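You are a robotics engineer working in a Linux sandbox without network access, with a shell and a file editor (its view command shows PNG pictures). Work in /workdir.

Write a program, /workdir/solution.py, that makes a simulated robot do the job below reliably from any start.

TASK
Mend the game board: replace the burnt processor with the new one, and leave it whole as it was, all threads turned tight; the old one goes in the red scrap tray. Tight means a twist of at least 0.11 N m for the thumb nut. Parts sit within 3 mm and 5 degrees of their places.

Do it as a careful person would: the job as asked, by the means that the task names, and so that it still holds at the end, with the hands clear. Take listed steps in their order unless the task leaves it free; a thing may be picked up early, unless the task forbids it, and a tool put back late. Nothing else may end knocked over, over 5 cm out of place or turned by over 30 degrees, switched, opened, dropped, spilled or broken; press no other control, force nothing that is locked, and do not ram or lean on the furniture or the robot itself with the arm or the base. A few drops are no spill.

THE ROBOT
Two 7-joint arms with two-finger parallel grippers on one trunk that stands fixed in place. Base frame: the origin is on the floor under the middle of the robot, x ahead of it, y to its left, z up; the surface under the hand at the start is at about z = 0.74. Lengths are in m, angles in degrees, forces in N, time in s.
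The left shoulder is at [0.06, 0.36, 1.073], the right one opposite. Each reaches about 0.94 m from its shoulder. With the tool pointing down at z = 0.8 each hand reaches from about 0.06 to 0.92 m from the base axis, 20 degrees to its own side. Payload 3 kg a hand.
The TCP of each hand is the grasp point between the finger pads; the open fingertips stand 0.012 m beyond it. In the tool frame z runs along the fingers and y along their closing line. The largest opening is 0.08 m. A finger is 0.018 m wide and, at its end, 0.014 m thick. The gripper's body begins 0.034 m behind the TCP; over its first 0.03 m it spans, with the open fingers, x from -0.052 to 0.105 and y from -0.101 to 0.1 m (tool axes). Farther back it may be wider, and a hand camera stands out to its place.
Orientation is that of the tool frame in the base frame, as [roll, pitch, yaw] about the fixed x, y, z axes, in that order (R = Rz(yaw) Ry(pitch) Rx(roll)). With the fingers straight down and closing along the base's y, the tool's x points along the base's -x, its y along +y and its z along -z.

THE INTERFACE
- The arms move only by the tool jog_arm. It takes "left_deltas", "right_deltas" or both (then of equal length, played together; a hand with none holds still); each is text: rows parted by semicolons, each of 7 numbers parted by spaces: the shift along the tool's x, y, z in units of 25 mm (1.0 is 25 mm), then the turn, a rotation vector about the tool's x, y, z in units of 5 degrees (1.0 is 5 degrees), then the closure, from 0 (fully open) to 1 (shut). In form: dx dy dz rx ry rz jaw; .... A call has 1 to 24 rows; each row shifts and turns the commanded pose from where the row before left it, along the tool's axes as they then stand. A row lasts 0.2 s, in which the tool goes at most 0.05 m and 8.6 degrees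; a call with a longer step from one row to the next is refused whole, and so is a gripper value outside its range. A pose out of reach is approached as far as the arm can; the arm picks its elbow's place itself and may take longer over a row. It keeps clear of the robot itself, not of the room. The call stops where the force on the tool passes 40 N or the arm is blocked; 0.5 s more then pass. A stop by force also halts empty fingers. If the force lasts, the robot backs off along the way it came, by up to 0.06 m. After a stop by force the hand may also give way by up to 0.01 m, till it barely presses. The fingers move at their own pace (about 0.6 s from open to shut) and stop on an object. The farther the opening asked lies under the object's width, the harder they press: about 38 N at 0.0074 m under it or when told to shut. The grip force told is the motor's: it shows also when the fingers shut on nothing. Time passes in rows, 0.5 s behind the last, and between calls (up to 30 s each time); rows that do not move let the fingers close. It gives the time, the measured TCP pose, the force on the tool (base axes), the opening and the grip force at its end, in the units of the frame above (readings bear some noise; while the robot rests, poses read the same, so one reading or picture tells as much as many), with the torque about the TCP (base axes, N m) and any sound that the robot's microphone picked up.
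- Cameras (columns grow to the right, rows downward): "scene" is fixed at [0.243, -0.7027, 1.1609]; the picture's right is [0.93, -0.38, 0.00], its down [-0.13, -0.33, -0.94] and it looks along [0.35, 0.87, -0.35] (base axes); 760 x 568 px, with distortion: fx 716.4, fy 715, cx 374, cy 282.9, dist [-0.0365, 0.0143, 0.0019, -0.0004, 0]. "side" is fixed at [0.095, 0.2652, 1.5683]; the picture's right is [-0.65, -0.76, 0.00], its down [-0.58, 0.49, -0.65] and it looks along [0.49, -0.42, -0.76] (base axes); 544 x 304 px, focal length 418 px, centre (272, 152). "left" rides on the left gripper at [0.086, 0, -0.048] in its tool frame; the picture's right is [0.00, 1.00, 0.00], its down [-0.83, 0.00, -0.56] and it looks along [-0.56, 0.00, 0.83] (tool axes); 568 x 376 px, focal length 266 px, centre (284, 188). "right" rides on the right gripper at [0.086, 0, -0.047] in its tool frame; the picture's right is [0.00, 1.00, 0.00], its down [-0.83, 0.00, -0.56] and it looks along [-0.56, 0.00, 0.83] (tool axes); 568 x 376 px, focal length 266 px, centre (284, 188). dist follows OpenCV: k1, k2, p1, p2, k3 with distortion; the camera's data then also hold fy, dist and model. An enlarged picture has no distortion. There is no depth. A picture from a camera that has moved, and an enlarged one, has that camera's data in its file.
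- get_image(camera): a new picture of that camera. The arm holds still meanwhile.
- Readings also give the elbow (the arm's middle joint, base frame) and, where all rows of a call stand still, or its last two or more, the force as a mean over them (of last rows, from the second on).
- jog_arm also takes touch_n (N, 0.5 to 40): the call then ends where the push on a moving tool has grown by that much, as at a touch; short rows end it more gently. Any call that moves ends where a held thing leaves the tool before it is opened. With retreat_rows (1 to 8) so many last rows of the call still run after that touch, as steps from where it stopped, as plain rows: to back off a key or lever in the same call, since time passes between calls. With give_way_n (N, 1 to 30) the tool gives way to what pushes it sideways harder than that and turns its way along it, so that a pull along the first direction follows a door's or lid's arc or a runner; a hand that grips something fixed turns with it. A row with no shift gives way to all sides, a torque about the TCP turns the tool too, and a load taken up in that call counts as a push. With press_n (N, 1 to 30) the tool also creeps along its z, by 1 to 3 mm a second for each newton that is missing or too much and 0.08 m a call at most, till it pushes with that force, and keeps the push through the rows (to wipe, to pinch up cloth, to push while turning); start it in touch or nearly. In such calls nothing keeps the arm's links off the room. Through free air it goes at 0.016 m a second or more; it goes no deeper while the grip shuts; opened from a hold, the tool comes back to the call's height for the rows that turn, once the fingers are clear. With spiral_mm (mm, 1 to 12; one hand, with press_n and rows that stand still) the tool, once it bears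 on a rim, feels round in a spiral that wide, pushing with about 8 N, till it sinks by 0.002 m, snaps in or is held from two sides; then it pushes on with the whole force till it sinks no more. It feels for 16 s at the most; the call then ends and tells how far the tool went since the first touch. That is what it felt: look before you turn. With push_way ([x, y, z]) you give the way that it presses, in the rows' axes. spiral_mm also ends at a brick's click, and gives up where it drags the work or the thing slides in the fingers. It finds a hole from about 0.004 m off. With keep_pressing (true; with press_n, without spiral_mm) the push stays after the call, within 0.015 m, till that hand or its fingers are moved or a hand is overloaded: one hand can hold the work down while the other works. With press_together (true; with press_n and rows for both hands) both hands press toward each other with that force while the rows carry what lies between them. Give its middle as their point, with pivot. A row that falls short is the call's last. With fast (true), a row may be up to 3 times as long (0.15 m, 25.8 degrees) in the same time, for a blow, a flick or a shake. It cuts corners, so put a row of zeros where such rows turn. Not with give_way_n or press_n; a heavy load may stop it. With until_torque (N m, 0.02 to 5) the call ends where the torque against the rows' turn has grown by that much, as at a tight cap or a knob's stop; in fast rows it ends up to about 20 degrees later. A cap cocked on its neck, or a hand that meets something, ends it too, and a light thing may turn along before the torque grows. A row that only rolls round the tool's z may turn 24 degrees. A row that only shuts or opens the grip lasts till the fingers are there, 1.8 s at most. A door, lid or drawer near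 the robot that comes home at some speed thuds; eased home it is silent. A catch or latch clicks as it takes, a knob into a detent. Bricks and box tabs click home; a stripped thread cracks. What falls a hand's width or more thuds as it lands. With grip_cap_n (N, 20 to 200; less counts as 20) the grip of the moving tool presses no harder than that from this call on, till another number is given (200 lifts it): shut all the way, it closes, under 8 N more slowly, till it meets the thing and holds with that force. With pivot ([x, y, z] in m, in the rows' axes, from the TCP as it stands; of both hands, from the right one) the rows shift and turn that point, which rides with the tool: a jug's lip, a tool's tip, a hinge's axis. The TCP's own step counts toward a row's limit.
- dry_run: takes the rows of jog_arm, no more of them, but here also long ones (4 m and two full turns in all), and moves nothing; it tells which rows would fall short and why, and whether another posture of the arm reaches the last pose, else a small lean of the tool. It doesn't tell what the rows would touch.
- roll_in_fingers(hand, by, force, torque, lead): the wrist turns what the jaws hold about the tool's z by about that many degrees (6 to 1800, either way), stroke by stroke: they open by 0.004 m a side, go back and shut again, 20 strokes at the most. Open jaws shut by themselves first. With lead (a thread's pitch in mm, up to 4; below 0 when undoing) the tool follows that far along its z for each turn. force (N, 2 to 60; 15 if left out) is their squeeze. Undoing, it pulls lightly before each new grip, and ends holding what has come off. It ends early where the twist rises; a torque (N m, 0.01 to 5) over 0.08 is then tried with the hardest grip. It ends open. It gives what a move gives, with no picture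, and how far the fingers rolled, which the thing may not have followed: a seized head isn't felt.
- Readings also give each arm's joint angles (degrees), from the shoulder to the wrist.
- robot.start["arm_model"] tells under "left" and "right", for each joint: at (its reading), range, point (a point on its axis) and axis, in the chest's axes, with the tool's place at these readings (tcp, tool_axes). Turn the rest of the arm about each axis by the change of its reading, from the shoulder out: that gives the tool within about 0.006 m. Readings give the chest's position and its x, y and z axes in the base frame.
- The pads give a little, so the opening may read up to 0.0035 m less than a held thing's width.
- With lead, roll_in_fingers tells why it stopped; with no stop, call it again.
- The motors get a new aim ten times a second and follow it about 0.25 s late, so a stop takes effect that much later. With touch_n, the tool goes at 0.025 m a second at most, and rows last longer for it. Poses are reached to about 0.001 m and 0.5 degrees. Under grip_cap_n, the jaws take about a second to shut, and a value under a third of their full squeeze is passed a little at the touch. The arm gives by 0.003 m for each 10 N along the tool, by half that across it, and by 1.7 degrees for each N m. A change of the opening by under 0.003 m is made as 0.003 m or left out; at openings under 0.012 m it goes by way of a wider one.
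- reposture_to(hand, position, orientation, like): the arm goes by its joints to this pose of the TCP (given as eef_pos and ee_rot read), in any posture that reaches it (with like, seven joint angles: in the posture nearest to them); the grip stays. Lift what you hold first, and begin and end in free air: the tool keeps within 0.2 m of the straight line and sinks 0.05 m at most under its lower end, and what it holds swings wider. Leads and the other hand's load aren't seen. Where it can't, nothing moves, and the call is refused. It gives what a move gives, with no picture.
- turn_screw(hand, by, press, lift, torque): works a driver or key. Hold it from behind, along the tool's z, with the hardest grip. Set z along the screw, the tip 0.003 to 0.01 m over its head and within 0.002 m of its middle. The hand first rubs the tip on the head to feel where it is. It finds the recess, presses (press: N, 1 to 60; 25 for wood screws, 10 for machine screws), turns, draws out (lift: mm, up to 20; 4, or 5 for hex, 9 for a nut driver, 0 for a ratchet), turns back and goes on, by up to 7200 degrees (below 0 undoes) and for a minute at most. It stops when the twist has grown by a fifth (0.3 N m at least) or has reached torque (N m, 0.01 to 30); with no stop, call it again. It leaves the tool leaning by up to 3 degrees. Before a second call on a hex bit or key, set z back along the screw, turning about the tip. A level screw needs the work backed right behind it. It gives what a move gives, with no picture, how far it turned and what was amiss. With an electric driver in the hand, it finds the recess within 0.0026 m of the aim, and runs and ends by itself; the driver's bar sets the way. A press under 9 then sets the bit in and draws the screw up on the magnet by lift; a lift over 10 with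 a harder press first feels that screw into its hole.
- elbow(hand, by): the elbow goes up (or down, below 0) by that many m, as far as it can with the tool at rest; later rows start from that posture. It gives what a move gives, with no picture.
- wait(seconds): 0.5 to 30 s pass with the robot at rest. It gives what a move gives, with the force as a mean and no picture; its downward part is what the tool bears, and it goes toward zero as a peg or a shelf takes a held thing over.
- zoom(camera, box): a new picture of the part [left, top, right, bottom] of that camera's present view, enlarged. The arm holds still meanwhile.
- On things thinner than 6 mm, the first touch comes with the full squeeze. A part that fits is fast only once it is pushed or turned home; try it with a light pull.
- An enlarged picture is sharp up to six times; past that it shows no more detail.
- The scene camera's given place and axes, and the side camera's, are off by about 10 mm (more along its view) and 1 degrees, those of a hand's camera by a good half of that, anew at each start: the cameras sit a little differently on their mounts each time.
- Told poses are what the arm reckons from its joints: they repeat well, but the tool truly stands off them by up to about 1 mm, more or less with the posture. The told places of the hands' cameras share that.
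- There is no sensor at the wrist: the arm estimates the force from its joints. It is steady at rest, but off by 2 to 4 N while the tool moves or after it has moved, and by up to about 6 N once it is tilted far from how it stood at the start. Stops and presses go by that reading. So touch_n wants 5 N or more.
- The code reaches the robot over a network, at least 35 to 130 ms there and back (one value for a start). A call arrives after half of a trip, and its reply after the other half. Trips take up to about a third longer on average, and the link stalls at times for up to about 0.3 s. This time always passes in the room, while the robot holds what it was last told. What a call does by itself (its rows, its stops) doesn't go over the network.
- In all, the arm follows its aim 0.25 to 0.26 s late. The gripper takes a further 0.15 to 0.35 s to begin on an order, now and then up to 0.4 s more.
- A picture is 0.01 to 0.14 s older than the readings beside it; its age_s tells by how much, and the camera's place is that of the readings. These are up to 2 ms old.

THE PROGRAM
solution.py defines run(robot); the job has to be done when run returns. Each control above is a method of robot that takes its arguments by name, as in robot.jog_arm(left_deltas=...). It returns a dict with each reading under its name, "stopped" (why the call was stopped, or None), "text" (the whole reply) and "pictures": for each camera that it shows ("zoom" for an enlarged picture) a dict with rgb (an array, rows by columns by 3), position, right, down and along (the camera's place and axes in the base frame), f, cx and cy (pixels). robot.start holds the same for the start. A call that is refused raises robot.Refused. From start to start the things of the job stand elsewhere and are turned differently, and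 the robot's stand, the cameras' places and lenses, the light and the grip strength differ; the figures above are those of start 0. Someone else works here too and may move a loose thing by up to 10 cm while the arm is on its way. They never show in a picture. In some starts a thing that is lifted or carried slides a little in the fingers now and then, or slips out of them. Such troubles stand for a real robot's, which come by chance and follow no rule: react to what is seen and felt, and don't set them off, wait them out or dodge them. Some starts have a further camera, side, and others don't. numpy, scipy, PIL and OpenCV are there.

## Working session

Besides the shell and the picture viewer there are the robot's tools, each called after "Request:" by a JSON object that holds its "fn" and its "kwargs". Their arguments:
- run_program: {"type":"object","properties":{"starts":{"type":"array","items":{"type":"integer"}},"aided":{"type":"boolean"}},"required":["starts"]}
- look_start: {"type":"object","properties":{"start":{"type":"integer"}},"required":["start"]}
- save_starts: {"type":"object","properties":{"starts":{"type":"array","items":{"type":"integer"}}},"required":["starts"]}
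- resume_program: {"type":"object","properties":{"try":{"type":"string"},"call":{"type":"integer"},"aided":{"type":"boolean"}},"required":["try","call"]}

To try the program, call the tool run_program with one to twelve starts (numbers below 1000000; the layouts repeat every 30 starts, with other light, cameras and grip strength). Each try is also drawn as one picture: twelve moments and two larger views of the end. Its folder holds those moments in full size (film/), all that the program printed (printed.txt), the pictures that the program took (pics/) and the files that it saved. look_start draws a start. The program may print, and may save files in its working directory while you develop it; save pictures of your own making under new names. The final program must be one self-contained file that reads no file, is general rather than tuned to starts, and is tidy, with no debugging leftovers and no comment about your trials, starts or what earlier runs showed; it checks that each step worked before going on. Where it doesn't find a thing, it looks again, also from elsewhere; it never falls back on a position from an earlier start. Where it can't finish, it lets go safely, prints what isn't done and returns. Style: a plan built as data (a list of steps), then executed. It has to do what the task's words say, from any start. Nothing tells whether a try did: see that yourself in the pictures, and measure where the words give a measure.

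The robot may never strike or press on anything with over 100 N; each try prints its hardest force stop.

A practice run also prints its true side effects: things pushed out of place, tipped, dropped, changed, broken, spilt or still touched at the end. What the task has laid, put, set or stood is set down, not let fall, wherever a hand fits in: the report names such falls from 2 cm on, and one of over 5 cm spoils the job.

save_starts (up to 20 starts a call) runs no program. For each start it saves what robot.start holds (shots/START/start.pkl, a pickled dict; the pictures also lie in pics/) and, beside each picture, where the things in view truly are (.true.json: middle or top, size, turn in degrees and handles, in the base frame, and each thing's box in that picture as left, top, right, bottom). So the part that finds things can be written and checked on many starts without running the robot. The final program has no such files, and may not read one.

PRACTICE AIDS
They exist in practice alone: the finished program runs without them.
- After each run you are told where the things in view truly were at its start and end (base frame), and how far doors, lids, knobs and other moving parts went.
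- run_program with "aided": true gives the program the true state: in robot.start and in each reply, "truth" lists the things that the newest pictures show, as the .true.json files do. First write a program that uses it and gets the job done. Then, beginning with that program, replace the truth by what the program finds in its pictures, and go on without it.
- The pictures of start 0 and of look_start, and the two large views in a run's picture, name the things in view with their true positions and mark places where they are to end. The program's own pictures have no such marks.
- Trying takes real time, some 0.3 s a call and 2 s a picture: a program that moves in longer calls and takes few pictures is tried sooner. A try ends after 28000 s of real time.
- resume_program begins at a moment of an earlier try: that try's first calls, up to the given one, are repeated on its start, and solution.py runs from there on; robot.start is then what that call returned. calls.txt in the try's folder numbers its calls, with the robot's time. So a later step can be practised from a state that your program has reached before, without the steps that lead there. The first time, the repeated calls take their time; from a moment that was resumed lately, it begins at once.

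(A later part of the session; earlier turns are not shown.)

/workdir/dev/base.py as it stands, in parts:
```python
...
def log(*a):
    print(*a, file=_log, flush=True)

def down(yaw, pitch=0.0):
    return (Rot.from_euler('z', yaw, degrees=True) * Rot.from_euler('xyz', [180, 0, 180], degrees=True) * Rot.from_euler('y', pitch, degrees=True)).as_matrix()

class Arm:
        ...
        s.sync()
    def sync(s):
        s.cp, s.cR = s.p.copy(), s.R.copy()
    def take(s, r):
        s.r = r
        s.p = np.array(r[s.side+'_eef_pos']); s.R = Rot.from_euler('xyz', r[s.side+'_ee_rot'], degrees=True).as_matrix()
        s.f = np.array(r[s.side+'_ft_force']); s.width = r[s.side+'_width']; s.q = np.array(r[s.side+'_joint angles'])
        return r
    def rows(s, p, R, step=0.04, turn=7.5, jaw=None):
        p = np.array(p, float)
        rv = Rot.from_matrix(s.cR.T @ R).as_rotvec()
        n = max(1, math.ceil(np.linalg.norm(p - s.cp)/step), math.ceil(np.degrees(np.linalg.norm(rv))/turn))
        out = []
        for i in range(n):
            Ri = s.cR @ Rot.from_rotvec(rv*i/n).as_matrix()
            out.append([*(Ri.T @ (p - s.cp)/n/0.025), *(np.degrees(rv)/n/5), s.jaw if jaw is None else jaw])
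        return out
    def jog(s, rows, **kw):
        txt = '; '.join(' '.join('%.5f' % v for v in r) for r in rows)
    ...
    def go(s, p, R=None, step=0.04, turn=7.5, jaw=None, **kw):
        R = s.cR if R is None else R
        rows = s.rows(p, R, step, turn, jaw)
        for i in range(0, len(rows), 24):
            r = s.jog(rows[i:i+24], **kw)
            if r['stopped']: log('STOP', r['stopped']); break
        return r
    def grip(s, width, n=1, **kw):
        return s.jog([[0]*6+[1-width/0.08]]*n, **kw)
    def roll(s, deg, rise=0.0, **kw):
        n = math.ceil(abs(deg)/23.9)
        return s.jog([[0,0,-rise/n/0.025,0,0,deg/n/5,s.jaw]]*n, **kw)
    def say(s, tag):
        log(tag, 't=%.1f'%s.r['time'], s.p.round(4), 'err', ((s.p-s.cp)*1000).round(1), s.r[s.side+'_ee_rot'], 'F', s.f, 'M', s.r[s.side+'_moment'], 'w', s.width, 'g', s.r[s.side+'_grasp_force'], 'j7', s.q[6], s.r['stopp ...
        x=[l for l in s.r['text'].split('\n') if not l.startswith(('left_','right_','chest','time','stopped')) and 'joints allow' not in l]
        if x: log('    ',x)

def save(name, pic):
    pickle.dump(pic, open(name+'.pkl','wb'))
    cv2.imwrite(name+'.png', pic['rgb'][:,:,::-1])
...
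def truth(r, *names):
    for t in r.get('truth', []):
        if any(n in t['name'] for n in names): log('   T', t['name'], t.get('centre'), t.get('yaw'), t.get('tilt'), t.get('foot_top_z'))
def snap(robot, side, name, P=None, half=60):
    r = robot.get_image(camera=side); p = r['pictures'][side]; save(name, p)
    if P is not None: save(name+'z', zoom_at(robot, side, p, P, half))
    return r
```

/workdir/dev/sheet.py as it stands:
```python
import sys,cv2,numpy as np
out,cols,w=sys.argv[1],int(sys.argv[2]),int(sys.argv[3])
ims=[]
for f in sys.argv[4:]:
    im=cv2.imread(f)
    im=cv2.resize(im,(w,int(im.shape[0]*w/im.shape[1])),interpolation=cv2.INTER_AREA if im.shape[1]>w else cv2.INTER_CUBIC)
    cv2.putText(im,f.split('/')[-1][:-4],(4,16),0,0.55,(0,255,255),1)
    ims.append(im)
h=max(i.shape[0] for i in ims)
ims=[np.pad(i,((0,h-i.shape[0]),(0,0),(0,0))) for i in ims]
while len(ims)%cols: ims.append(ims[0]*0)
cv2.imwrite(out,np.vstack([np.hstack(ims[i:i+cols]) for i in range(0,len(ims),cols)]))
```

Request:
{"fn": "run_program", "kwargs": {"starts": [0], "aided": true}}

```text
start 0: the program ran to its end; ended at 230 s after 144 calls; force stops 2, the hardest at 46 N; side effects: none; picture: runs/007_start0/film.png
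truly, at the start (base frame, m): game board middle [0.487, -0.017, 0.776], turned -90.0 degrees; heat sink middle [0.487, 0.003, 0.775], turned -90.0 degrees; cooling fan middle [0.486, 0.003, 0.792], turned -90.0 degrees; fan guard middle [0.486, 0.003, 0.803], turned -90.0 degrees; new processor middle [0.6, -0.254, 0.756], turned -66.0 degrees; thumb nut middle [0.466, 0.023, 0.811], turned -90.0 degrees; thumb nut middle [0.507, -0.017, 0.811], turned -90.0 degrees; burnt processor middle [0.487, 0.003, 0.761], turned -90.0 degrees; game scrap top [0.587, 0.248, 0.744], turned -109.0 degrees; red scrap tray middle [0.587, 0.248, 0.755], turned -109.0 degrees; pink spares tray middle [0.6, -0.254, 0.755], turned -66.0 degrees; game board leaflet middle [0.824, -0.029, 0.873], turned -78.0 degrees; yellow cloth middle [0.639, 0.487, 0.756], its own corners [[0.615, 0.555, 0.741], [0.564, 0.472, 0.741], [0.694, 0.367, 0.741], [0.734, 0.545, 0.741]], 34% lying open; orange t-shirt middle [0.649, -0.53, 0.77], its own corners (two of the hem, then the upper outer ends) [[0.571, -0.509, 0.742], [0.638, -0.559, 0.745], [0.636, -0.615, 0.741], [0.593, -0.441, 0.741]], the middle of its top edge [0.746, -0.555, 0.749], 18% lying open
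truly, at the end (base frame, m): game board middle [0.485, -0.341, 0.781], turned -90.0 degrees; heat sink middle [0.484, -0.321, 0.78], turned -90.0 degrees; cooling fan middle [0.484, -0.322, 0.798], turned -91.0 degrees; fan guard middle [0.484, -0.322, 0.808], turned -91.0 degrees; new processor middle [0.6, -0.254, 0.756], turned -66.0 degrees; thumb nut middle [0.4, -0.2, 0.745], turned -51.0 degrees; thumb nut middle [0.504, -0.342, 0.817], turned -90.0 degrees; game scrap top [0.587, 0.248, 0.744], turned -109.0 degrees; red scrap tray middle [0.587, 0.248, 0.755], turned -109.0 degrees; pink spares tray middle [0.6, -0.254, 0.755], turned -66.0 degrees; game board leaflet middle [0.824, -0.029, 0.873], turned -78.0 degrees; yellow cloth middle [0.639, 0.487, 0.756], its own corners [[0.615, 0.555, 0.741], [0.564, 0.472, 0.741], [0.694, 0.367, 0.741], [0.734, 0.545, 0.741]], 34% lying open
```

```bash
cd /workdir; grep -v leaflet runs/007*/log.txt | awk 'NR<32 || NR>72' | cut -c1-190
```

```text
above t=4.0 [0.4662 0.022  0.8602] err [-0.2 -1.   0.2] [-179.9, 0.0, 179.9] F [ 0.3 -0.9  1.2] M [0.09, -0.1, 0.06] w 0.0276 g 0.0 j7 49.5 
wound t=4.9 [0.4674 0.0218 0.8603] err [ 1.  -1.2  0.3] [179.9, -0.2, 134.1] F [ 1.4  0.6 -0.6] M [-0.12, -0.01, 0.03] w 0.0276 g 0.0 j7 91.4 
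down t=6.1 [0.4669 0.0223 0.8205] err [ 0.5 -0.7  0.7] [179.9, -0.1, 134.7] F [-1.6  0.3  1.1] M [0.14, -0.33, 0.09] w 0.0276 g 0.0 j7 91.6 
shut t=7.5 [0.4669 0.0223 0.8204] err [ 0.5 -0.7  0.6] [180.0, -0.1, 134.7] F [-1.4  0.5  0.8] M [0.12, -0.32, 0.08] w 0.0162 g 22.1 j7 91.6 
turned t=10.6 [0.4665 0.0226 0.8208] err [ 0.1 -0.4  0.4] [179.9, -0.1, 59.9] F [0.9 0.3 1.7] M [0.03, 0.02, -0.11] w 0.0153 g 22.1 j7 -161.9 
back t=14.7 [0.4666 0.0224 0.82  ] err [ 0.2 -0.6 -0.4] [179.8, 0.1, 134.0] F [-0.2  1.3 -0.5] M [-0.21, -0.15, -0.04] w 0.0262 g 0.0 j7 92.5 
   T game board [0.486, -0.017, 0.776] -90.0 0 [0.74, 0.813]
   T thumb nut [0.466, 0.023, 0.812] 171.0 0 [0.806, 0.817]
   T thumb nut [0.506, -0.017, 0.811] -90.0 0 [0.806, 0.817]
shut t=16.4 [0.4667 0.0224 0.82  ] err [ 0.3 -0.6 -0.4] [179.9, 0.2, 134.5] F [-0.1  1.9 -0.8] M [-0.23, -0.14, -0.03] w 0.0161 g 22.8 j7 92.2 
turned t=19.4 [0.4661 0.0223 0.8204] err [-0.3 -0.7 -0.5] [179.8, 0.1, 59.7] F [ 0.9 -0.9 -1.7] M [0.15, 0.08, 0.19] w 0.0161 g 21.8 j7 -161.7 
back t=23.5 [0.467  0.0231 0.8205] err [ 0.6  0.1 -0.4] [-179.8, -0.1, 134.3] F [ 1.   0.  -0.8] M [0.01, 0.01, 0.01] w 0.026 g 0.0 j7 92.0 
   T game board [0.486, -0.017, 0.776] -90.0 0 [0.74, 0.813]
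   T thumb nut [0.466, 0.023, 0.812] 95.0 0 [0.807, 0.818]
   T thumb nut [0.506, -0.017, 0.811] -90.0 0 [0.806, 0.817]
shut t=25.1 [0.4667 0.0224 0.8201] err [ 0.3 -0.6 -0.8] [-180.0, -0.2, 134.5] F [ 0.9  0.  -1.7] M [0.07, -0.09, -0.04] w 0.0162 g 21.7 j7 91.6 
turned t=28.1 [0.466  0.0219 0.8208] err [-0.4 -1.1 -0.7] [179.9, 0.1, 59.9] F [-5.9 -1.8  0.4] M [0.02, -0.23, 0.07] w 0.0162 g 22.3 j7 -162.0 
back t=33.0 [0.4673 0.022  0.82  ] err [ 0.9 -1.  -1.5] [-180.0, 0.0, 134.2] F [ 0.6 -0.5 -1.3] M [0.06, -0.05, 0.0] w 0.0262 g 0.0 j7 92.2 
shut t=34.5 [0.467  0.0219 0.8199] err [ 0.6 -1.1 -1.6] [-180.0, 0.0, 134.3] F [ 0.5 -0.1 -1.2] M [-0.01, -0.08, -0.03] w 0.0153 g 24.4 j7 92.1 
turned t=37.5 [0.4656 0.0217 0.8206] err [-0.8 -1.3 -1.4] [179.8, 0.1, 60.0] F [-4.3 -2.7 -1.5] M [0.07, -0.09, -0.02] w 0.0153 g 23.8 j7 -162.0 
back t=41.9 [0.4664 0.0225 0.82  ] err [ 0.  -0.5 -2. ] [179.9, -0.1, 134.0] F [ 1.1 -0.1 -1.1] M [0.0, 0.01, -0.05] w 0.0262 g 0.1 j7 91.3 
shut t=43.3 [0.4666 0.022  0.8197] err [ 0.2 -1.  -2.3] [-180.0, -0.1, 134.5] F [ 1.3 -0.2 -0.5] M [0.08, 0.05, -0.01] w 0.0161 g 22.7 j7 90.8 
turned t=46.4 [0.4656 0.0219 0.8203] err [-0.8 -1.1 -2.3] [180.0, -0.1, 59.9] F [-5.  -1.8 -1.2] M [0.04, -0.11, 0.13] w 0.0161 g 21.8 j7 -161.9 
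back t=51.0 [0.4669 0.0228 0.8207] err [ 0.5 -0.2 -1.9] [179.9, -0.1, 134.1] F [-0.5 -0.2 -1.8] M [0.05, -0.23, -0.04] w 0.026 g 0.1 j7 92.1 
shut t=52.5 [0.4667 0.022  0.8203] err [ 0.3 -1.  -2.3] [180.0, -0.1, 134.4] F [-1.  -0.7 -1.7] M [0.04, -0.3, -0.05] w 0.0161 g 22.7 j7 91.9 
turned t=55.5 [0.4655 0.022  0.8211] err [-0.9 -1.  -2. ] [179.9, 0.0, 60.0] F [-3.4 -2.   1.3] M [-0.08, 0.02, 0.05] w 0.0161 g 22.3 j7 -162.1 
back t=60.1 [0.4669 0.0223 0.8204] err [ 0.5 -0.7 -2.7] [179.9, -0.1, 133.9] F [-0.8  0.1 -1.6] M [0.1, -0.28, 0.01] w 0.0261 g 0.1 j7 91.2 
   T game board [0.486, -0.017, 0.776] -90.0 0 [0.74, 0.813]
   T thumb nut [0.466, 0.023, 0.814] 157.0 0 [0.809, 0.82]
   T thumb nut [0.506, -0.017, 0.811] -90.0 0 [0.806, 0.817]
roll t=83.9 [0.4657 0.0236 0.8265] err [-0.7  0.6  3.4] [179.9, 0.0, 84.8] F [-0.4  0.  -1.2] M [0.02, -0.11, -0.03] w 0.0154 g 17.9 j7 -186.9 it has come off its thread and is still held
     ['stops so far: 1, the hardest at 44 N']
turned t=133.4 [ 0.4993 -0.027   0.8291] err [-0.4  0.3 -2. ] [180.0, 0.0, 89.0] F [ 0.3 -0.9 -1. ] M [0.05, -0.12, -0.03] w 0.0 g 0.0 j7 -185.9 
     ['stops so far: 1, the hardest at 44 N']
back t=137.6 [ 0.4997 -0.0275  0.8292] err [ 0.  -0.2 -1.9] [-179.8, 0.5, 163.1] F [ 1.2  0.  -0.3] M [0.08, 0.06, 0.0] w 0.026 g 0.0 j7 99.6 
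     ['stops so far: 1, the hardest at 44 N']
shut t=139.2 [ 0.4997 -0.0275  0.8291] err [ 0.  -0.2 -2. ] [-179.9, 0.0, 163.4] F [ 1.5 -0.4 -0.8] M [0.05, 0.02, -0.06] w 0.0 g 0.1 j7 99.1 
     ['stops so far: 1, the hardest at 44 N']
turned t=142.1 [ 0.4997 -0.0272  0.8291] err [ 0.   0.1 -2.6] [179.9, 0.3, 88.9] F [ 0.2  0.2 -0.2] M [0.03, -0.03, -0.04] w 0.0 g 0.0 j7 -185.7 
     ['stops so far: 1, the hardest at 44 N']
back t=146.3 [ 0.4998 -0.0279  0.829 ] err [ 0.1 -0.6 -2.7] [-180.0, 0.2, 162.9] F [ 0.4 -1.4  0.1] M [0.17, 0.01, -0.06] w 0.026 g 0.1 j7 99.7 
     ['stops so far: 1, the hardest at 44 N']
shut t=147.9 [ 0.4999 -0.0278  0.829 ] err [ 0.2 -0.5 -2.7] [-180.0, 0.2, 163.6] F [ 0.8 -0.6  0.5] M [0.07, -0.02, -0.05] w 0.0 g 29.5 j7 99.0 
     ['stops so far: 1, the hardest at 44 N']
turned t=150.9 [ 0.4997 -0.0276  0.829 ] err [ 0.  -0.3 -3.2] [179.8, 0.2, 88.8] F [-1.5 -0.1  2.4] M [0.2, 0.06, 0.0] w 0.0 g 29.3 j7 -185.6 
     ['stops so far: 1, the hardest at 44 N']
back t=155.3 [ 0.5001 -0.0273  0.829 ] err [ 0.4  0.  -3.2] [-179.8, 0.3, 162.9] F [-0.2 -1.4  0. ] M [0.13, -0.22, 0.03] w 0.026 g 0.1 j7 99.7 
     ['stops so far: 1, the hardest at 44 N']
   T game board [0.486, -0.017, 0.776] -90.0 0 [0.74, 0.813]
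   T thumb nut [0.4, -0.2, 0.745] -51.0 0 [0.74, 0.751]
   T thumb nut [0.506, -0.017, 0.811] -90.0 0 [0.806, 0.817]
roll t=158.7 [ 0.5    -0.0273  0.8291] err [ 0.3  0.  -3.1] [-179.8, 0.3, 163.3] F [-0.2 -1.3 -0.5] M [0.12, -0.2, 0.02] w 0.0 g 7.8 j7 99.3 the jaws are shut, and hold nothing
     ['stops so far: 1, the hardest at 44 N', 'fingers rolled: 0.0', 'strokes: 0']
lift t=159.6 [ 0.4998 -0.0276  0.8687] err [-0.2 -0.3 -0.4] [-179.8, 0.3, 163.3] F [-0.2 -0.3 -0.7] M [-0.07, -0.12, -0.15] w 0.0 g 7.8 j7 98.5 
     ['stops so far: 1, the hardest at 44 N']
   T game board [0.486, -0.017, 0.776] -90.0 0 [0.74, 0.813]
   T thumb nut [0.4, -0.2, 0.745] -51.0 0 [0.74, 0.751]
   T thumb nut [0.506, -0.017, 0.811] -90.0 0 [0.806, 0.817]
over t=164.2 [ 0.4001 -0.2598  0.7582] err [ 0.1  0.2 -1.3] [-180.0, -0.3, -179.9] F [-0.8 -0.3 -0.7] M [0.1, -0.16, -0.09] w 0.0 g 7.4 j7 72.9 
     ['stops so far: 1, the hardest at 44 N']
STOP stopped in row 5 (right hand): the force on the tool changed by as much as was asked; the commanded pose now lies on the row's line, as far along as the tool got
touch t=165.8 [ 0.4009 -0.2603  0.7522] err [0. 0. 0.] [-180.0, -0.2, -179.9] F [-0.4  0.3  0. ] M [-0.04, -0.23, 0.0] w 0.0 g 8.0 j7 73.1 stopped in row 5 (right hand): the force on the too
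     ['stops so far: 1, the hardest at 44 N']
   T thumb nut [0.4, -0.2, 0.745] -51.0 0 [0.74, 0.751]
   T thumb nut [0.506, -0.017, 0.811] -90.0 0 [0.806, 0.817]
   T game board [0.486, -0.017, 0.776] -90.0 0 [0.74, 0.813]
   T fan guard [0.486, 0.003, 0.803] -90.0 0 [0.8, 0.806]
down t=172.4 [0.4855 0.0036 0.8148] err [-0.9  0.6  1.3] [179.9, 0.0, -179.9] F [ 0.  -0.4 -0.4] M [0.05, -0.17, -0.02] w 0.066 g 0.1 j7 85.3 
     ['stops so far: 1, the hardest at 44 N']
   T fan guard [0.486, 0.003, 0.803] -90.0 0 [0.8, 0.806]
shut t=174.1 [0.4855 0.0034 0.8145] err [-0.9  0.4  1. ] [179.9, 0.0, -179.9] F [-0.3 -0.4 -0.7] M [0.07, -0.2, -0.01] w 0.049 g 21.5 j7 85.4 
     ['stops so far: 1, the hardest at 44 N']
STOP stopped in row 6 (right hand): the held thing left the tool; the commanded pose is now the measured one
lift t=175.6 [0.4857 0.0036 0.8403] err [0. 0. 0.] [179.5, 0.2, -179.9] F [-0.6 -0.3 -1.3] M [0.02, -0.14, 0.03] w 0.0432 g 0.2 j7 84.8 stopped in row 6 (right hand): the held thing left the
     ['stops so far: 1, the hardest at 44 N']
   T game board [0.488, -0.016, 0.776] -89.0 0 [0.74, 0.813]
   T fan guard [0.487, 0.004, 0.803] -90.0 0 [0.8, 0.806]
over t=179.5 [ 0.4798 -0.2096  0.7601] err [-0.2  0.4  0.6] [-179.8, 0.0, -180.0] F [0.2 0.3 0. ] M [-0.01, -0.07, -0.04] w 0.0 g 5.8 j7 73.0 
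     ['stops so far: 1, the hardest at 44 N']
STOP stopped in row 5 (right hand): the force on the tool changed by as much as was asked; the commanded pose now lies on the row's line, as far along as the tool got
touch t=181.2 [ 0.4799 -0.2096  0.7523] err [0. 0. 0.] [-179.8, 0.1, -180.0] F [ 1.1  0.2 -0.3] M [-0.05, 0.03, 0.07] w 0.0 g 5.9 j7 73.3 stopped in row 5 (right hand): the force on the tool
     ['stops so far: 1, the hardest at 44 N']
   T fan guard [0.487, 0.004, 0.803] -90.0 0 [0.8, 0.806]
   T game board [0.488, -0.016, 0.776] -89.0 0 [0.74, 0.813]
   T cooling fan [0.487, 0.004, 0.792] -90.0 0 [0.785, 0.8]
   T fan guard [0.487, 0.004, 0.803] -90.0 0 [0.8, 0.806]
down t=188.1 [0.4873 0.0029 0.8012] err [ 0.9 -0.1  0.2] [179.9, 0.0, 179.8] F [ 1.3  0.7 -0.3] M [0.02, 0.0, 0.08] w 0.0657 g 0.1 j7 85.3 
     ['stops so far: 1, the hardest at 44 N']
   T cooling fan [0.487, 0.004, 0.792] -90.0 0 [0.785, 0.8]
   T fan guard [0.487, 0.004, 0.803] -90.0 0 [0.8, 0.806]
shut t=189.8 [0.4869 0.0033 0.8016] err [0.5 0.3 0.6] [179.8, 0.1, -179.9] F [ 3.   3.6 -0.4] M [0.05, -0.07, 0.15] w 0.0496 g 22.3 j7 85.2 
     ['stops so far: 1, the hardest at 44 N']
lift t=192.8 [0.4866 0.0021 0.8602] err [ 0.2 -0.9  0.2] [-180.0, -0.1, 179.9] F [ -0.2  -0.8 -15.4] M [0.37, -0.05, -0.08] w 0.0496 g 21.5 j7 84.1 
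     ['stops so far: 1, the hardest at 44 N']
   T game board [0.488, -0.017, 0.833] -90.0 5 [0.79, 0.877]
   T cooling fan [0.487, 0.002, 0.851] -89.0 1 [0.843, 0.859]
   T fan guard [0.487, 0.002, 0.861] -90.0 1 [0.858, 0.865]
STOP stopped in row 3 (right hand): the force on the tool passed its limit at 46 N (the readings are from after the stop); the commanded pose is now the measured one
over t=198.8 [ 0.4842 -0.3211  0.8049] err [0. 0. 0.] [-179.3, 0.5, 179.8] F [-0.6 -2.9 -5.8] M [0.12, 0.02, -0.11] w 0.0498 g 23.3 j7 58.6 stopped in row 3 (right hand): the force on the to
     ['stops so far: 2, the hardest at 46 N']
STOP stopped in row 3 (right hand): the force on the tool changed by as much as was asked; the commanded pose now lies on the row's line, as far along as the tool got
touch t=200.1 [ 0.4833 -0.3209  0.8052] err [0. 0. 0.] [-179.0, 0.3, 179.9] F [  0.3  -0.2 -13. ] M [0.17, 0.06, 0.1] w 0.0498 g 22.8 j7 58.7 stopped in row 3 (right hand): the force on the 
     ['stops so far: 2, the hardest at 46 N']
   T cooling fan [0.484, -0.322, 0.798] -91.0 3 [0.788, 0.807]
   T fan guard [0.484, -0.322, 0.808] -91.0 3 [0.803, 0.813]
   T game board [0.485, -0.341, 0.781] -90.0 3 [0.739, 0.824]
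   T heat sink [0.484, -0.321, 0.78] -90.0 3 [0.768, 0.792]
down t=207.3 [0.4877 0.0033 0.7862] err [1.3 0.3 2.2] [179.6, 0.2, 179.7] F [-0.3 -0.3 -0.2] M [0.04, -0.05, -0.04] w 0.0658 g 0.0 j7 85.8 
     ['stops so far: 2, the hardest at 46 N']
   T heat sink [0.484, -0.321, 0.78] -90.0 3 [0.768, 0.792]
shut t=210.6 [0.4876 0.0034 0.7865] err [1.2 0.4 2.5] [179.6, 0.2, 179.7] F [-0.1  0.1 -0.4] M [0.01, -0.04, -0.03] w 0.0 g 11.2 j7 85.8 
     ['stops so far: 2, the hardest at 46 N']
lift t=214.4 [0.4875 0.0023 0.8635] err [ 1.1 -0.7  3.5] [179.6, 0.2, 179.6] F [ 0.1 -0.6 -0.5] M [-0.02, -0.12, -0.12] w 0.0 g 10.9 j7 84.0 
     ['stops so far: 2, the hardest at 46 N']
   T game board [0.485, -0.341, 0.781] -90.0 3 [0.739, 0.824]
   T heat sink [0.484, -0.321, 0.78] -90.0 3 [0.768, 0.792]
over t=219.0 [ 0.4007 -0.3594  0.7645] err [ 0.7  0.6 -0.5] [179.5, 0.2, 179.7] F [-0.4 -1.4 -0.9] M [0.21, -0.15, -0.07] w 0.0 g 11.2 j7 57.6 
     ['stops so far: 2, the hardest at 46 N']
touch t=220.6 [ 0.4011 -0.3597  0.7547] err [ 1.1  0.3 -0.3] [179.4, 0.2, 179.7] F [-0.4 -1.4 -0.1] M [0.04, -0.16, -0.01] w 0.0 g 11.2 j7 58.1 
     ['stops so far: 2, the hardest at 46 N']
   T heat sink [0.484, -0.321, 0.78] -90.0 3 [0.768, 0.792]
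   T game board [0.485, -0.341, 0.781] -90.0 3 [0.739, 0.824]
   T burnt processor [0.486, -0.321, 0.766] -90.0 3 [0.761, 0.771]
down t=229.8 [0.4875 0.0034 0.8039] err [1.1 0.4 3.9] [179.5, 0.5, -180.0] F [ 0.  -0.2 -0.6] M [-0.02, 0.01, 0.04] w 0.0421 g 0.1 j7 85.0 
     ['stops so far: 2, the hardest at 46 N']
   T game board [0.485, -0.341, 0.781] -90.0 3 [0.739, 0.824]
   T burnt processor [0.486, -0.321, 0.766] -90.0 3 [0.761, 0.771]
```

```bash
cd /workdir; grep -v "leaflet\|stops so far" runs/007*/log.txt | awk 'NR>=31 && NR<48' | cut -c1-290; cd runs/007_start0;  python3 ../../dev/sheet.py /workdir/pics/b.png 3 568 held1.png held1z.png nut1z.png guard_b.png guard_c.png fan_b.png
```

```text
roll t=83.9 [0.4657 0.0236 0.8265] err [-0.7  0.6  3.4] [179.9, 0.0, 84.8] F [-0.4  0.  -1.2] M [0.02, -0.11, -0.03] w 0.0154 g 17.9 j7 -186.9 it has come off its thread and is still held
     ['fingers rolled: -490.0', 'strokes: 3']
lift t=84.8 [0.4658 0.023  0.8673] err [ 0.1 -0.6  0.8] [179.8, 0.0, 84.9] F [ 0.5  0.2 -1.6] M [-0.01, -0.06, -0.03] w 0.0153 g 22.7 j7 -189.6 
   T game board [0.486, -0.017, 0.776] -90.0 0 [0.74, 0.813]
   T thumb nut [0.466, 0.022, 0.861] -73.0 0 [0.855, 0.866]
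   T thumb nut [0.506, -0.017, 0.811] -90.0 0 [0.806, 0.817]
over t=89.5 [ 0.3992 -0.2002  0.7596] err [-0.8 -0.2  0.1] [179.7, 0.0, 106.2] F [-0.3  0.2 -0.6] M [0.0, -0.22, 0.06] w 0.0153 g 22.5 j7 -205.9 
STOP stopped in row 5 (right hand): the force on the tool changed by as much as was asked; the commanded pose now lies on the row's line, as far along as the tool got
touch t=91.2 [ 0.3997 -0.2001  0.7524] err [0. 0. 0.] [179.7, 0.0, 106.2] F [0.3 0.8 0.4] M [0.0, -0.09, -0.12] w 0.0153 g 22.7 j7 -205.4 stopped in row 5 (right hand): the force on the tool changed by as much as was asked; the commanded pose now lies on the row's line, as far along as the
   T thumb nut [0.4, -0.2, 0.745] -51.0 0 [0.74, 0.751]
   T thumb nut [0.506, -0.017, 0.811] -90.0 0 [0.806, 0.817]
above t=96.0 [ 0.4011 -0.1967  0.88  ] err [0. 0. 0.] [179.6, 0.2, 107.2] F [ 0.9  0.5 -0.3] M [-0.05, -0.05, 0.0] w 0.0273 g 0.0 j7 -208.7 
     ['right hand out of reach, approached as far as the arm can: row 1 (row 1: joint 2, 7 at its end (1 is at the shoulder); short by 0.018 m and 7.0 degrees)']
wound t=99.2 [ 0.4016 -0.1967  0.8802] err [0.5 0.  0.2] [-179.7, 0.5, 163.3] F [ 0.4 -0.3 -1.2] M [0.0, -0.15, 0.07] w 0.0273 g 0.0 j7 93.2 
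STOP stopped in row 11 (right hand): the force on the tool passed its limit at 44 N (the readings are from after the stop); the commanded pose is now the measured one
down t=102.1 [ 0.4997 -0.0273  0.8289] err [0. 0. 0.] [179.8, 0.2, 163.6] F [-0.9 -0.5 -1. ] M [0.02, -0.23, -0.03] w 0.0278 g 0.2 j7 98.9 stopped in row 11 (right hand): the force on the tool passed its limit at 44 N (the readings are from after the stop); the commanded pose is now the me
shut t=103.5 [ 0.4997 -0.0272  0.829 ] err [0.  0.1 0.1] [179.9, 0.2, 163.5] F [-0.8 -0.7 -2.3] M [0.03, -0.21, -0.07] w 0.0 g 17.6 j7 98.9 
```

View /workdir/pics/b.png

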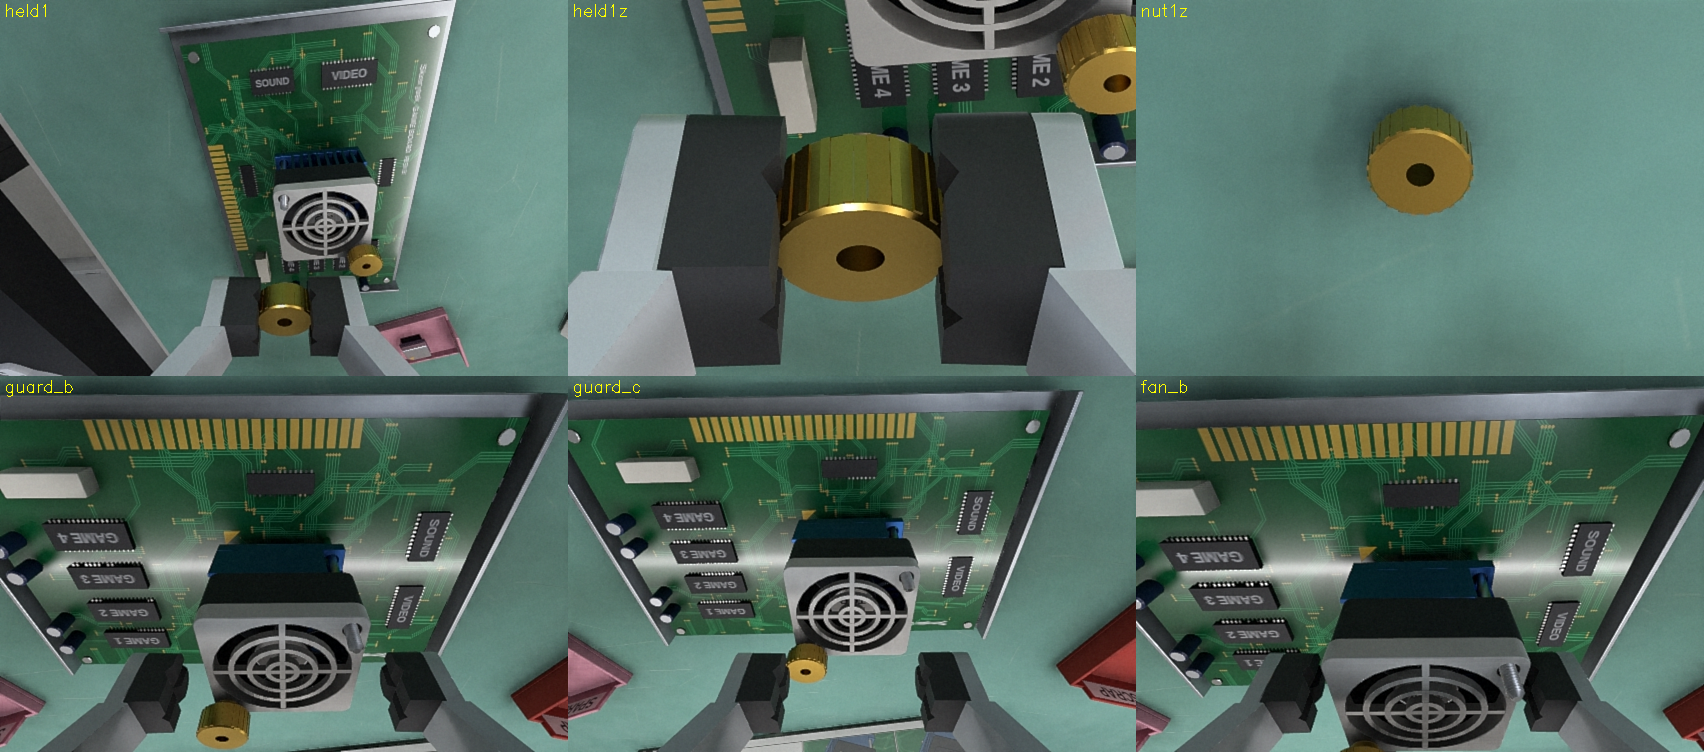

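```bash
cd /workdir; python3 - <<'E'
s=open('dev/base.py').read()
s=s.replace("""    def sync(s):
        s.cp, s.cR = s.p.copy(), s.R.copy()
""","""    def sync(s):
        s.cp, s.cR = s.p.copy(), s.R.copy()
    def yaw(s):
        az = math.degrees(math.atan2(s.p[1]-(0.36 if s.side=='left' else -0.36), s.p[0]-0.06))
        guess = az + (s.q[6] if s.side=='left' else -s.q[6])
        y = math.degrees(math.atan2(-s.cR[1,0], -s.cR[0,0]))
        return y + 360*round((guess-y)/360)
    def to(s, p, yaw, **kw):
        d = yaw - s.yaw()
        if abs(d) > 40: s.roll(-d)
        r = s.go(p, down(yaw), **kw)
        if 'out of reach' in r['text']: raise RuntimeError(r['text'])
        if r['stopped'] and 'touch_n' not in kw: raise RuntimeError(r['stopped'])
        if not r['stopped'] and np.linalg.norm(s.p-s.cp) > 0.0016 and abs(s.f[2])<4:
            s.say('resync'); s.sync(); r = s.go(p, down(yaw), **kw)
        return r
""")
s=s.replace("""        return s.jog([[0,0,-rise/n/0.025,0,0,deg/n/5,s.jaw]]*n, **kw)""","""        return s.jog([[0,0,-rise/n/0.025,0,0,deg/n/5,s.jaw]]*n, **kw)""")
s=s.replace("'time','stopped')","'time','stopped','stops so')").replace("s.r['stopped'] or '')","(s.r['stopped'] or '')[:90])").replace("log('STOP', r['stopped']); break","break")
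s=s.replace("if any(n in t['name'] for n in names):","if any(n in t['name'] for n in names) and 'leaflet' not in t['name']:")
open('dev/base.py','w').write(s)
E
cat > dev/e6.py <<'E'
def unscrew(robot,R,N,tag):
    R.to([*N,0.86], -45, jaw=1-0.028/0.08); R.say('above')
    R.to([*N,0.8198], -45, step=0.02); R.say('down')
    shut,op=1.0,1-0.026/0.08
    for i in range(7):
        rows=[[0]*6+[shut]]+[[0,0,0,0,0,-4.78,shut]]*11+[[0,0,-0.02,0,0,0,op]]+[[0,0,0,0,0,4.78,op]]*11
        R.jog(rows, grip_cap_n=25); R.say('stroke')
        if i in (0,1,6): truth(robot.get_image(camera='right'),'nut')
    r=R.take(robot.roll_in_fingers(hand='right', by=-1080, lead=-0.7, force=15)); R.say('roll'); R.sync(); R.jaw=1.0
    assert 'come off' in r['stopped']
    R.go(R.p+[0,0,0.04]); R.say('lift')
    R.to(R.cp,0)
    truth(snap(robot,'right',tag,R.p-[0,0,0.008]),'nut','game board')
def park(robot,R,S,z,tag,opening):
    R.to([*S,0.87],0)
    R.to([*S,z+0.006],0); R.say('over')
    R.to([*S,z-0.004],0,step=0.002,touch_n=5); R.say('touch')
    R.grip(opening); R.to([*S,0.82],0); 
    truth(snap(robot,'right',tag,[*S,0.75]),tag[:3])
    R.to([*S,0.88],0)
def run(robot):
    R = Arm(robot,'right'); L = Arm(robot,'left')
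    r = L.go([0.45,0.35,1.05])
    R.say('0')
    R.jog([[0,0,0.004,0,0,0,0]]*24); R.say('24x0.1')
    R.jog([[0,0,0.014,0,0,0,0]]*24); R.say('24x0.35')
    R.jog([[0,0,0.008,0,0,-4,0]]*10+[[0,0,0.008,0,0,4,0]]*10); R.say('20x0.2 roll')
    R.jog([[0,0,0.002,0,0,-4,0]]*12+[[0,0,0.002,0,0,4,0]]*12); R.say('24x0.05 roll')
    R.sync()
    unscrew(robot,R,[0.4664,0.023],'held1')
    park(robot,R,[0.40,-0.20],0.7535,'nut1',0.03)
    unscrew(robot,R,[0.5064,-0.017],'held2')
    park(robot,R,[0.40,-0.26],0.7535,'nut2',0.03)
    C=[0.4864,0.003]
    for tag,z,foot,S in [('guard',0.8015,0.800,[0.48,-0.21]),('fan',0.789,0.785,[0.48,-0.32]),('sink',0.772,0.765,[0.40,-0.36])]:
        R.to([*C,0.87],0,jaw=1-0.066/0.08)
        truth(snap(robot,'right',tag+'_a',[*C,z]),tag,'game board')
        R.to([*C,z+0.012],0,step=0.02); R.say('down')
        truth(snap(robot,'right',tag+'_b'),tag)
        R.grip(0.0, grip_cap_n=25); R.say('shut')
        R.to([*C,0.86],0,step=0.005); R.say('lift')
        truth(snap(robot,'right',tag+'_c'),tag,'game board')
        assert R.f[2]>-6
        park(robot,R,S,z+0.012-foot+0.74,tag+'_d',0.066)
    R.to([*C,0.87],0,jaw=1-0.042/0.08)
    truth(snap(robot,'right','cpu_a',[*C,0.78]),'burnt','game board')
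    R.to([*C,0.80],0,step=0.02); R.say('down')
    truth(snap(robot,'right','cpu_b',[*C,0.77]),'burnt','game board')
    R.to([*C,0.7705],0,step=0.003,touch_n=6); R.say('down')
    truth(snap(robot,'right','cpu_c',[*C,0.77]),'burnt','game board')
    save('cpu_s',robot.zoom(camera='scene',box=[260,270,440,410])['pictures']['zoom'])
    save('cpu_t',robot.zoom(camera='side',box=[190,180,290,250])['pictures']['zoom'])
E
cat dev/base.py dev/e6.py > solution.py
```

```text
(no output)
```

Request:
{"fn": "run_program", "kwargs": {"starts": [0], "aided": true}}

```text
start 0: the program ran to its end; ended at 253 s after 129 calls; force stops 0; side effects: game board is still touched; picture: runs/008_start0/film.png
truly, at the start (base frame, m): game board middle [0.487, -0.017, 0.776], turned -90.0 degrees; heat sink middle [0.487, 0.003, 0.775], turned -90.0 degrees; cooling fan middle [0.486, 0.003, 0.792], turned -90.0 degrees; fan guard middle [0.486, 0.003, 0.803], turned -90.0 degrees; new processor middle [0.6, -0.254, 0.756], turned -66.0 degrees; thumb nut middle [0.466, 0.023, 0.811], turned -90.0 degrees; thumb nut middle [0.507, -0.017, 0.811], turned -90.0 degrees; burnt processor middle [0.487, 0.003, 0.761], turned -90.0 degrees; game scrap top [0.587, 0.248, 0.744], turned -109.0 degrees; red scrap tray middle [0.587, 0.248, 0.755], turned -109.0 degrees; pink spares tray middle [0.6, -0.254, 0.755], turned -66.0 degrees; game board leaflet middle [0.824, -0.029, 0.873], turned -78.0 degrees; yellow cloth middle [0.639, 0.487, 0.756], its own corners [[0.615, 0.555, 0.741], [0.564, 0.472, 0.741], [0.694, 0.367, 0.741], [0.734, 0.545, 0.741]], 34% lying open; orange t-shirt middle [0.649, -0.53, 0.77], its own corners (two of the hem, then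 the upper outer ends) [[0.571, -0.509, 0.742], [0.638, -0.559, 0.745], [0.636, -0.615, 0.741], [0.593, -0.441, 0.741]], the middle of its top edge [0.746, -0.555, 0.749], 18% lying open
truly, at the end (base frame, m): game board middle [0.486, -0.018, 0.776], turned -90.0 degrees; heat sink middle [0.401, -0.36, 0.75], turned -90.0 degrees; cooling fan middle [0.479, -0.321, 0.747], turned -90.0 degrees; fan guard middle [0.48, -0.21, 0.743], turned -90.0 degrees; new processor middle [0.6, -0.254, 0.756], turned -66.0 degrees; thumb nut middle [0.4, -0.2, 0.745], turned 175.0 degrees; thumb nut middle [0.399, -0.259, 0.745], turned 21.0 degrees; burnt processor middle [0.486, 0.002, 0.761], turned -90.0 degrees; game scrap top [0.587, 0.248, 0.744], turned -109.0 degrees; red scrap tray middle [0.587, 0.248, 0.755], turned -109.0 degrees; pink spares tray middle [0.6, -0.254, 0.755], turned -66.0 degrees; game board leaflet middle [0.824, -0.029, 0.873], turned -78.0 degrees; yellow cloth middle [0.639, 0.487, 0.756], its own corners [[0.615, 0.555, 0.741], [0.564, 0.472, 0.741], [0.694, 0.367, 0.741], [0.734, 0.545, 0.741]], 34% lying open
```

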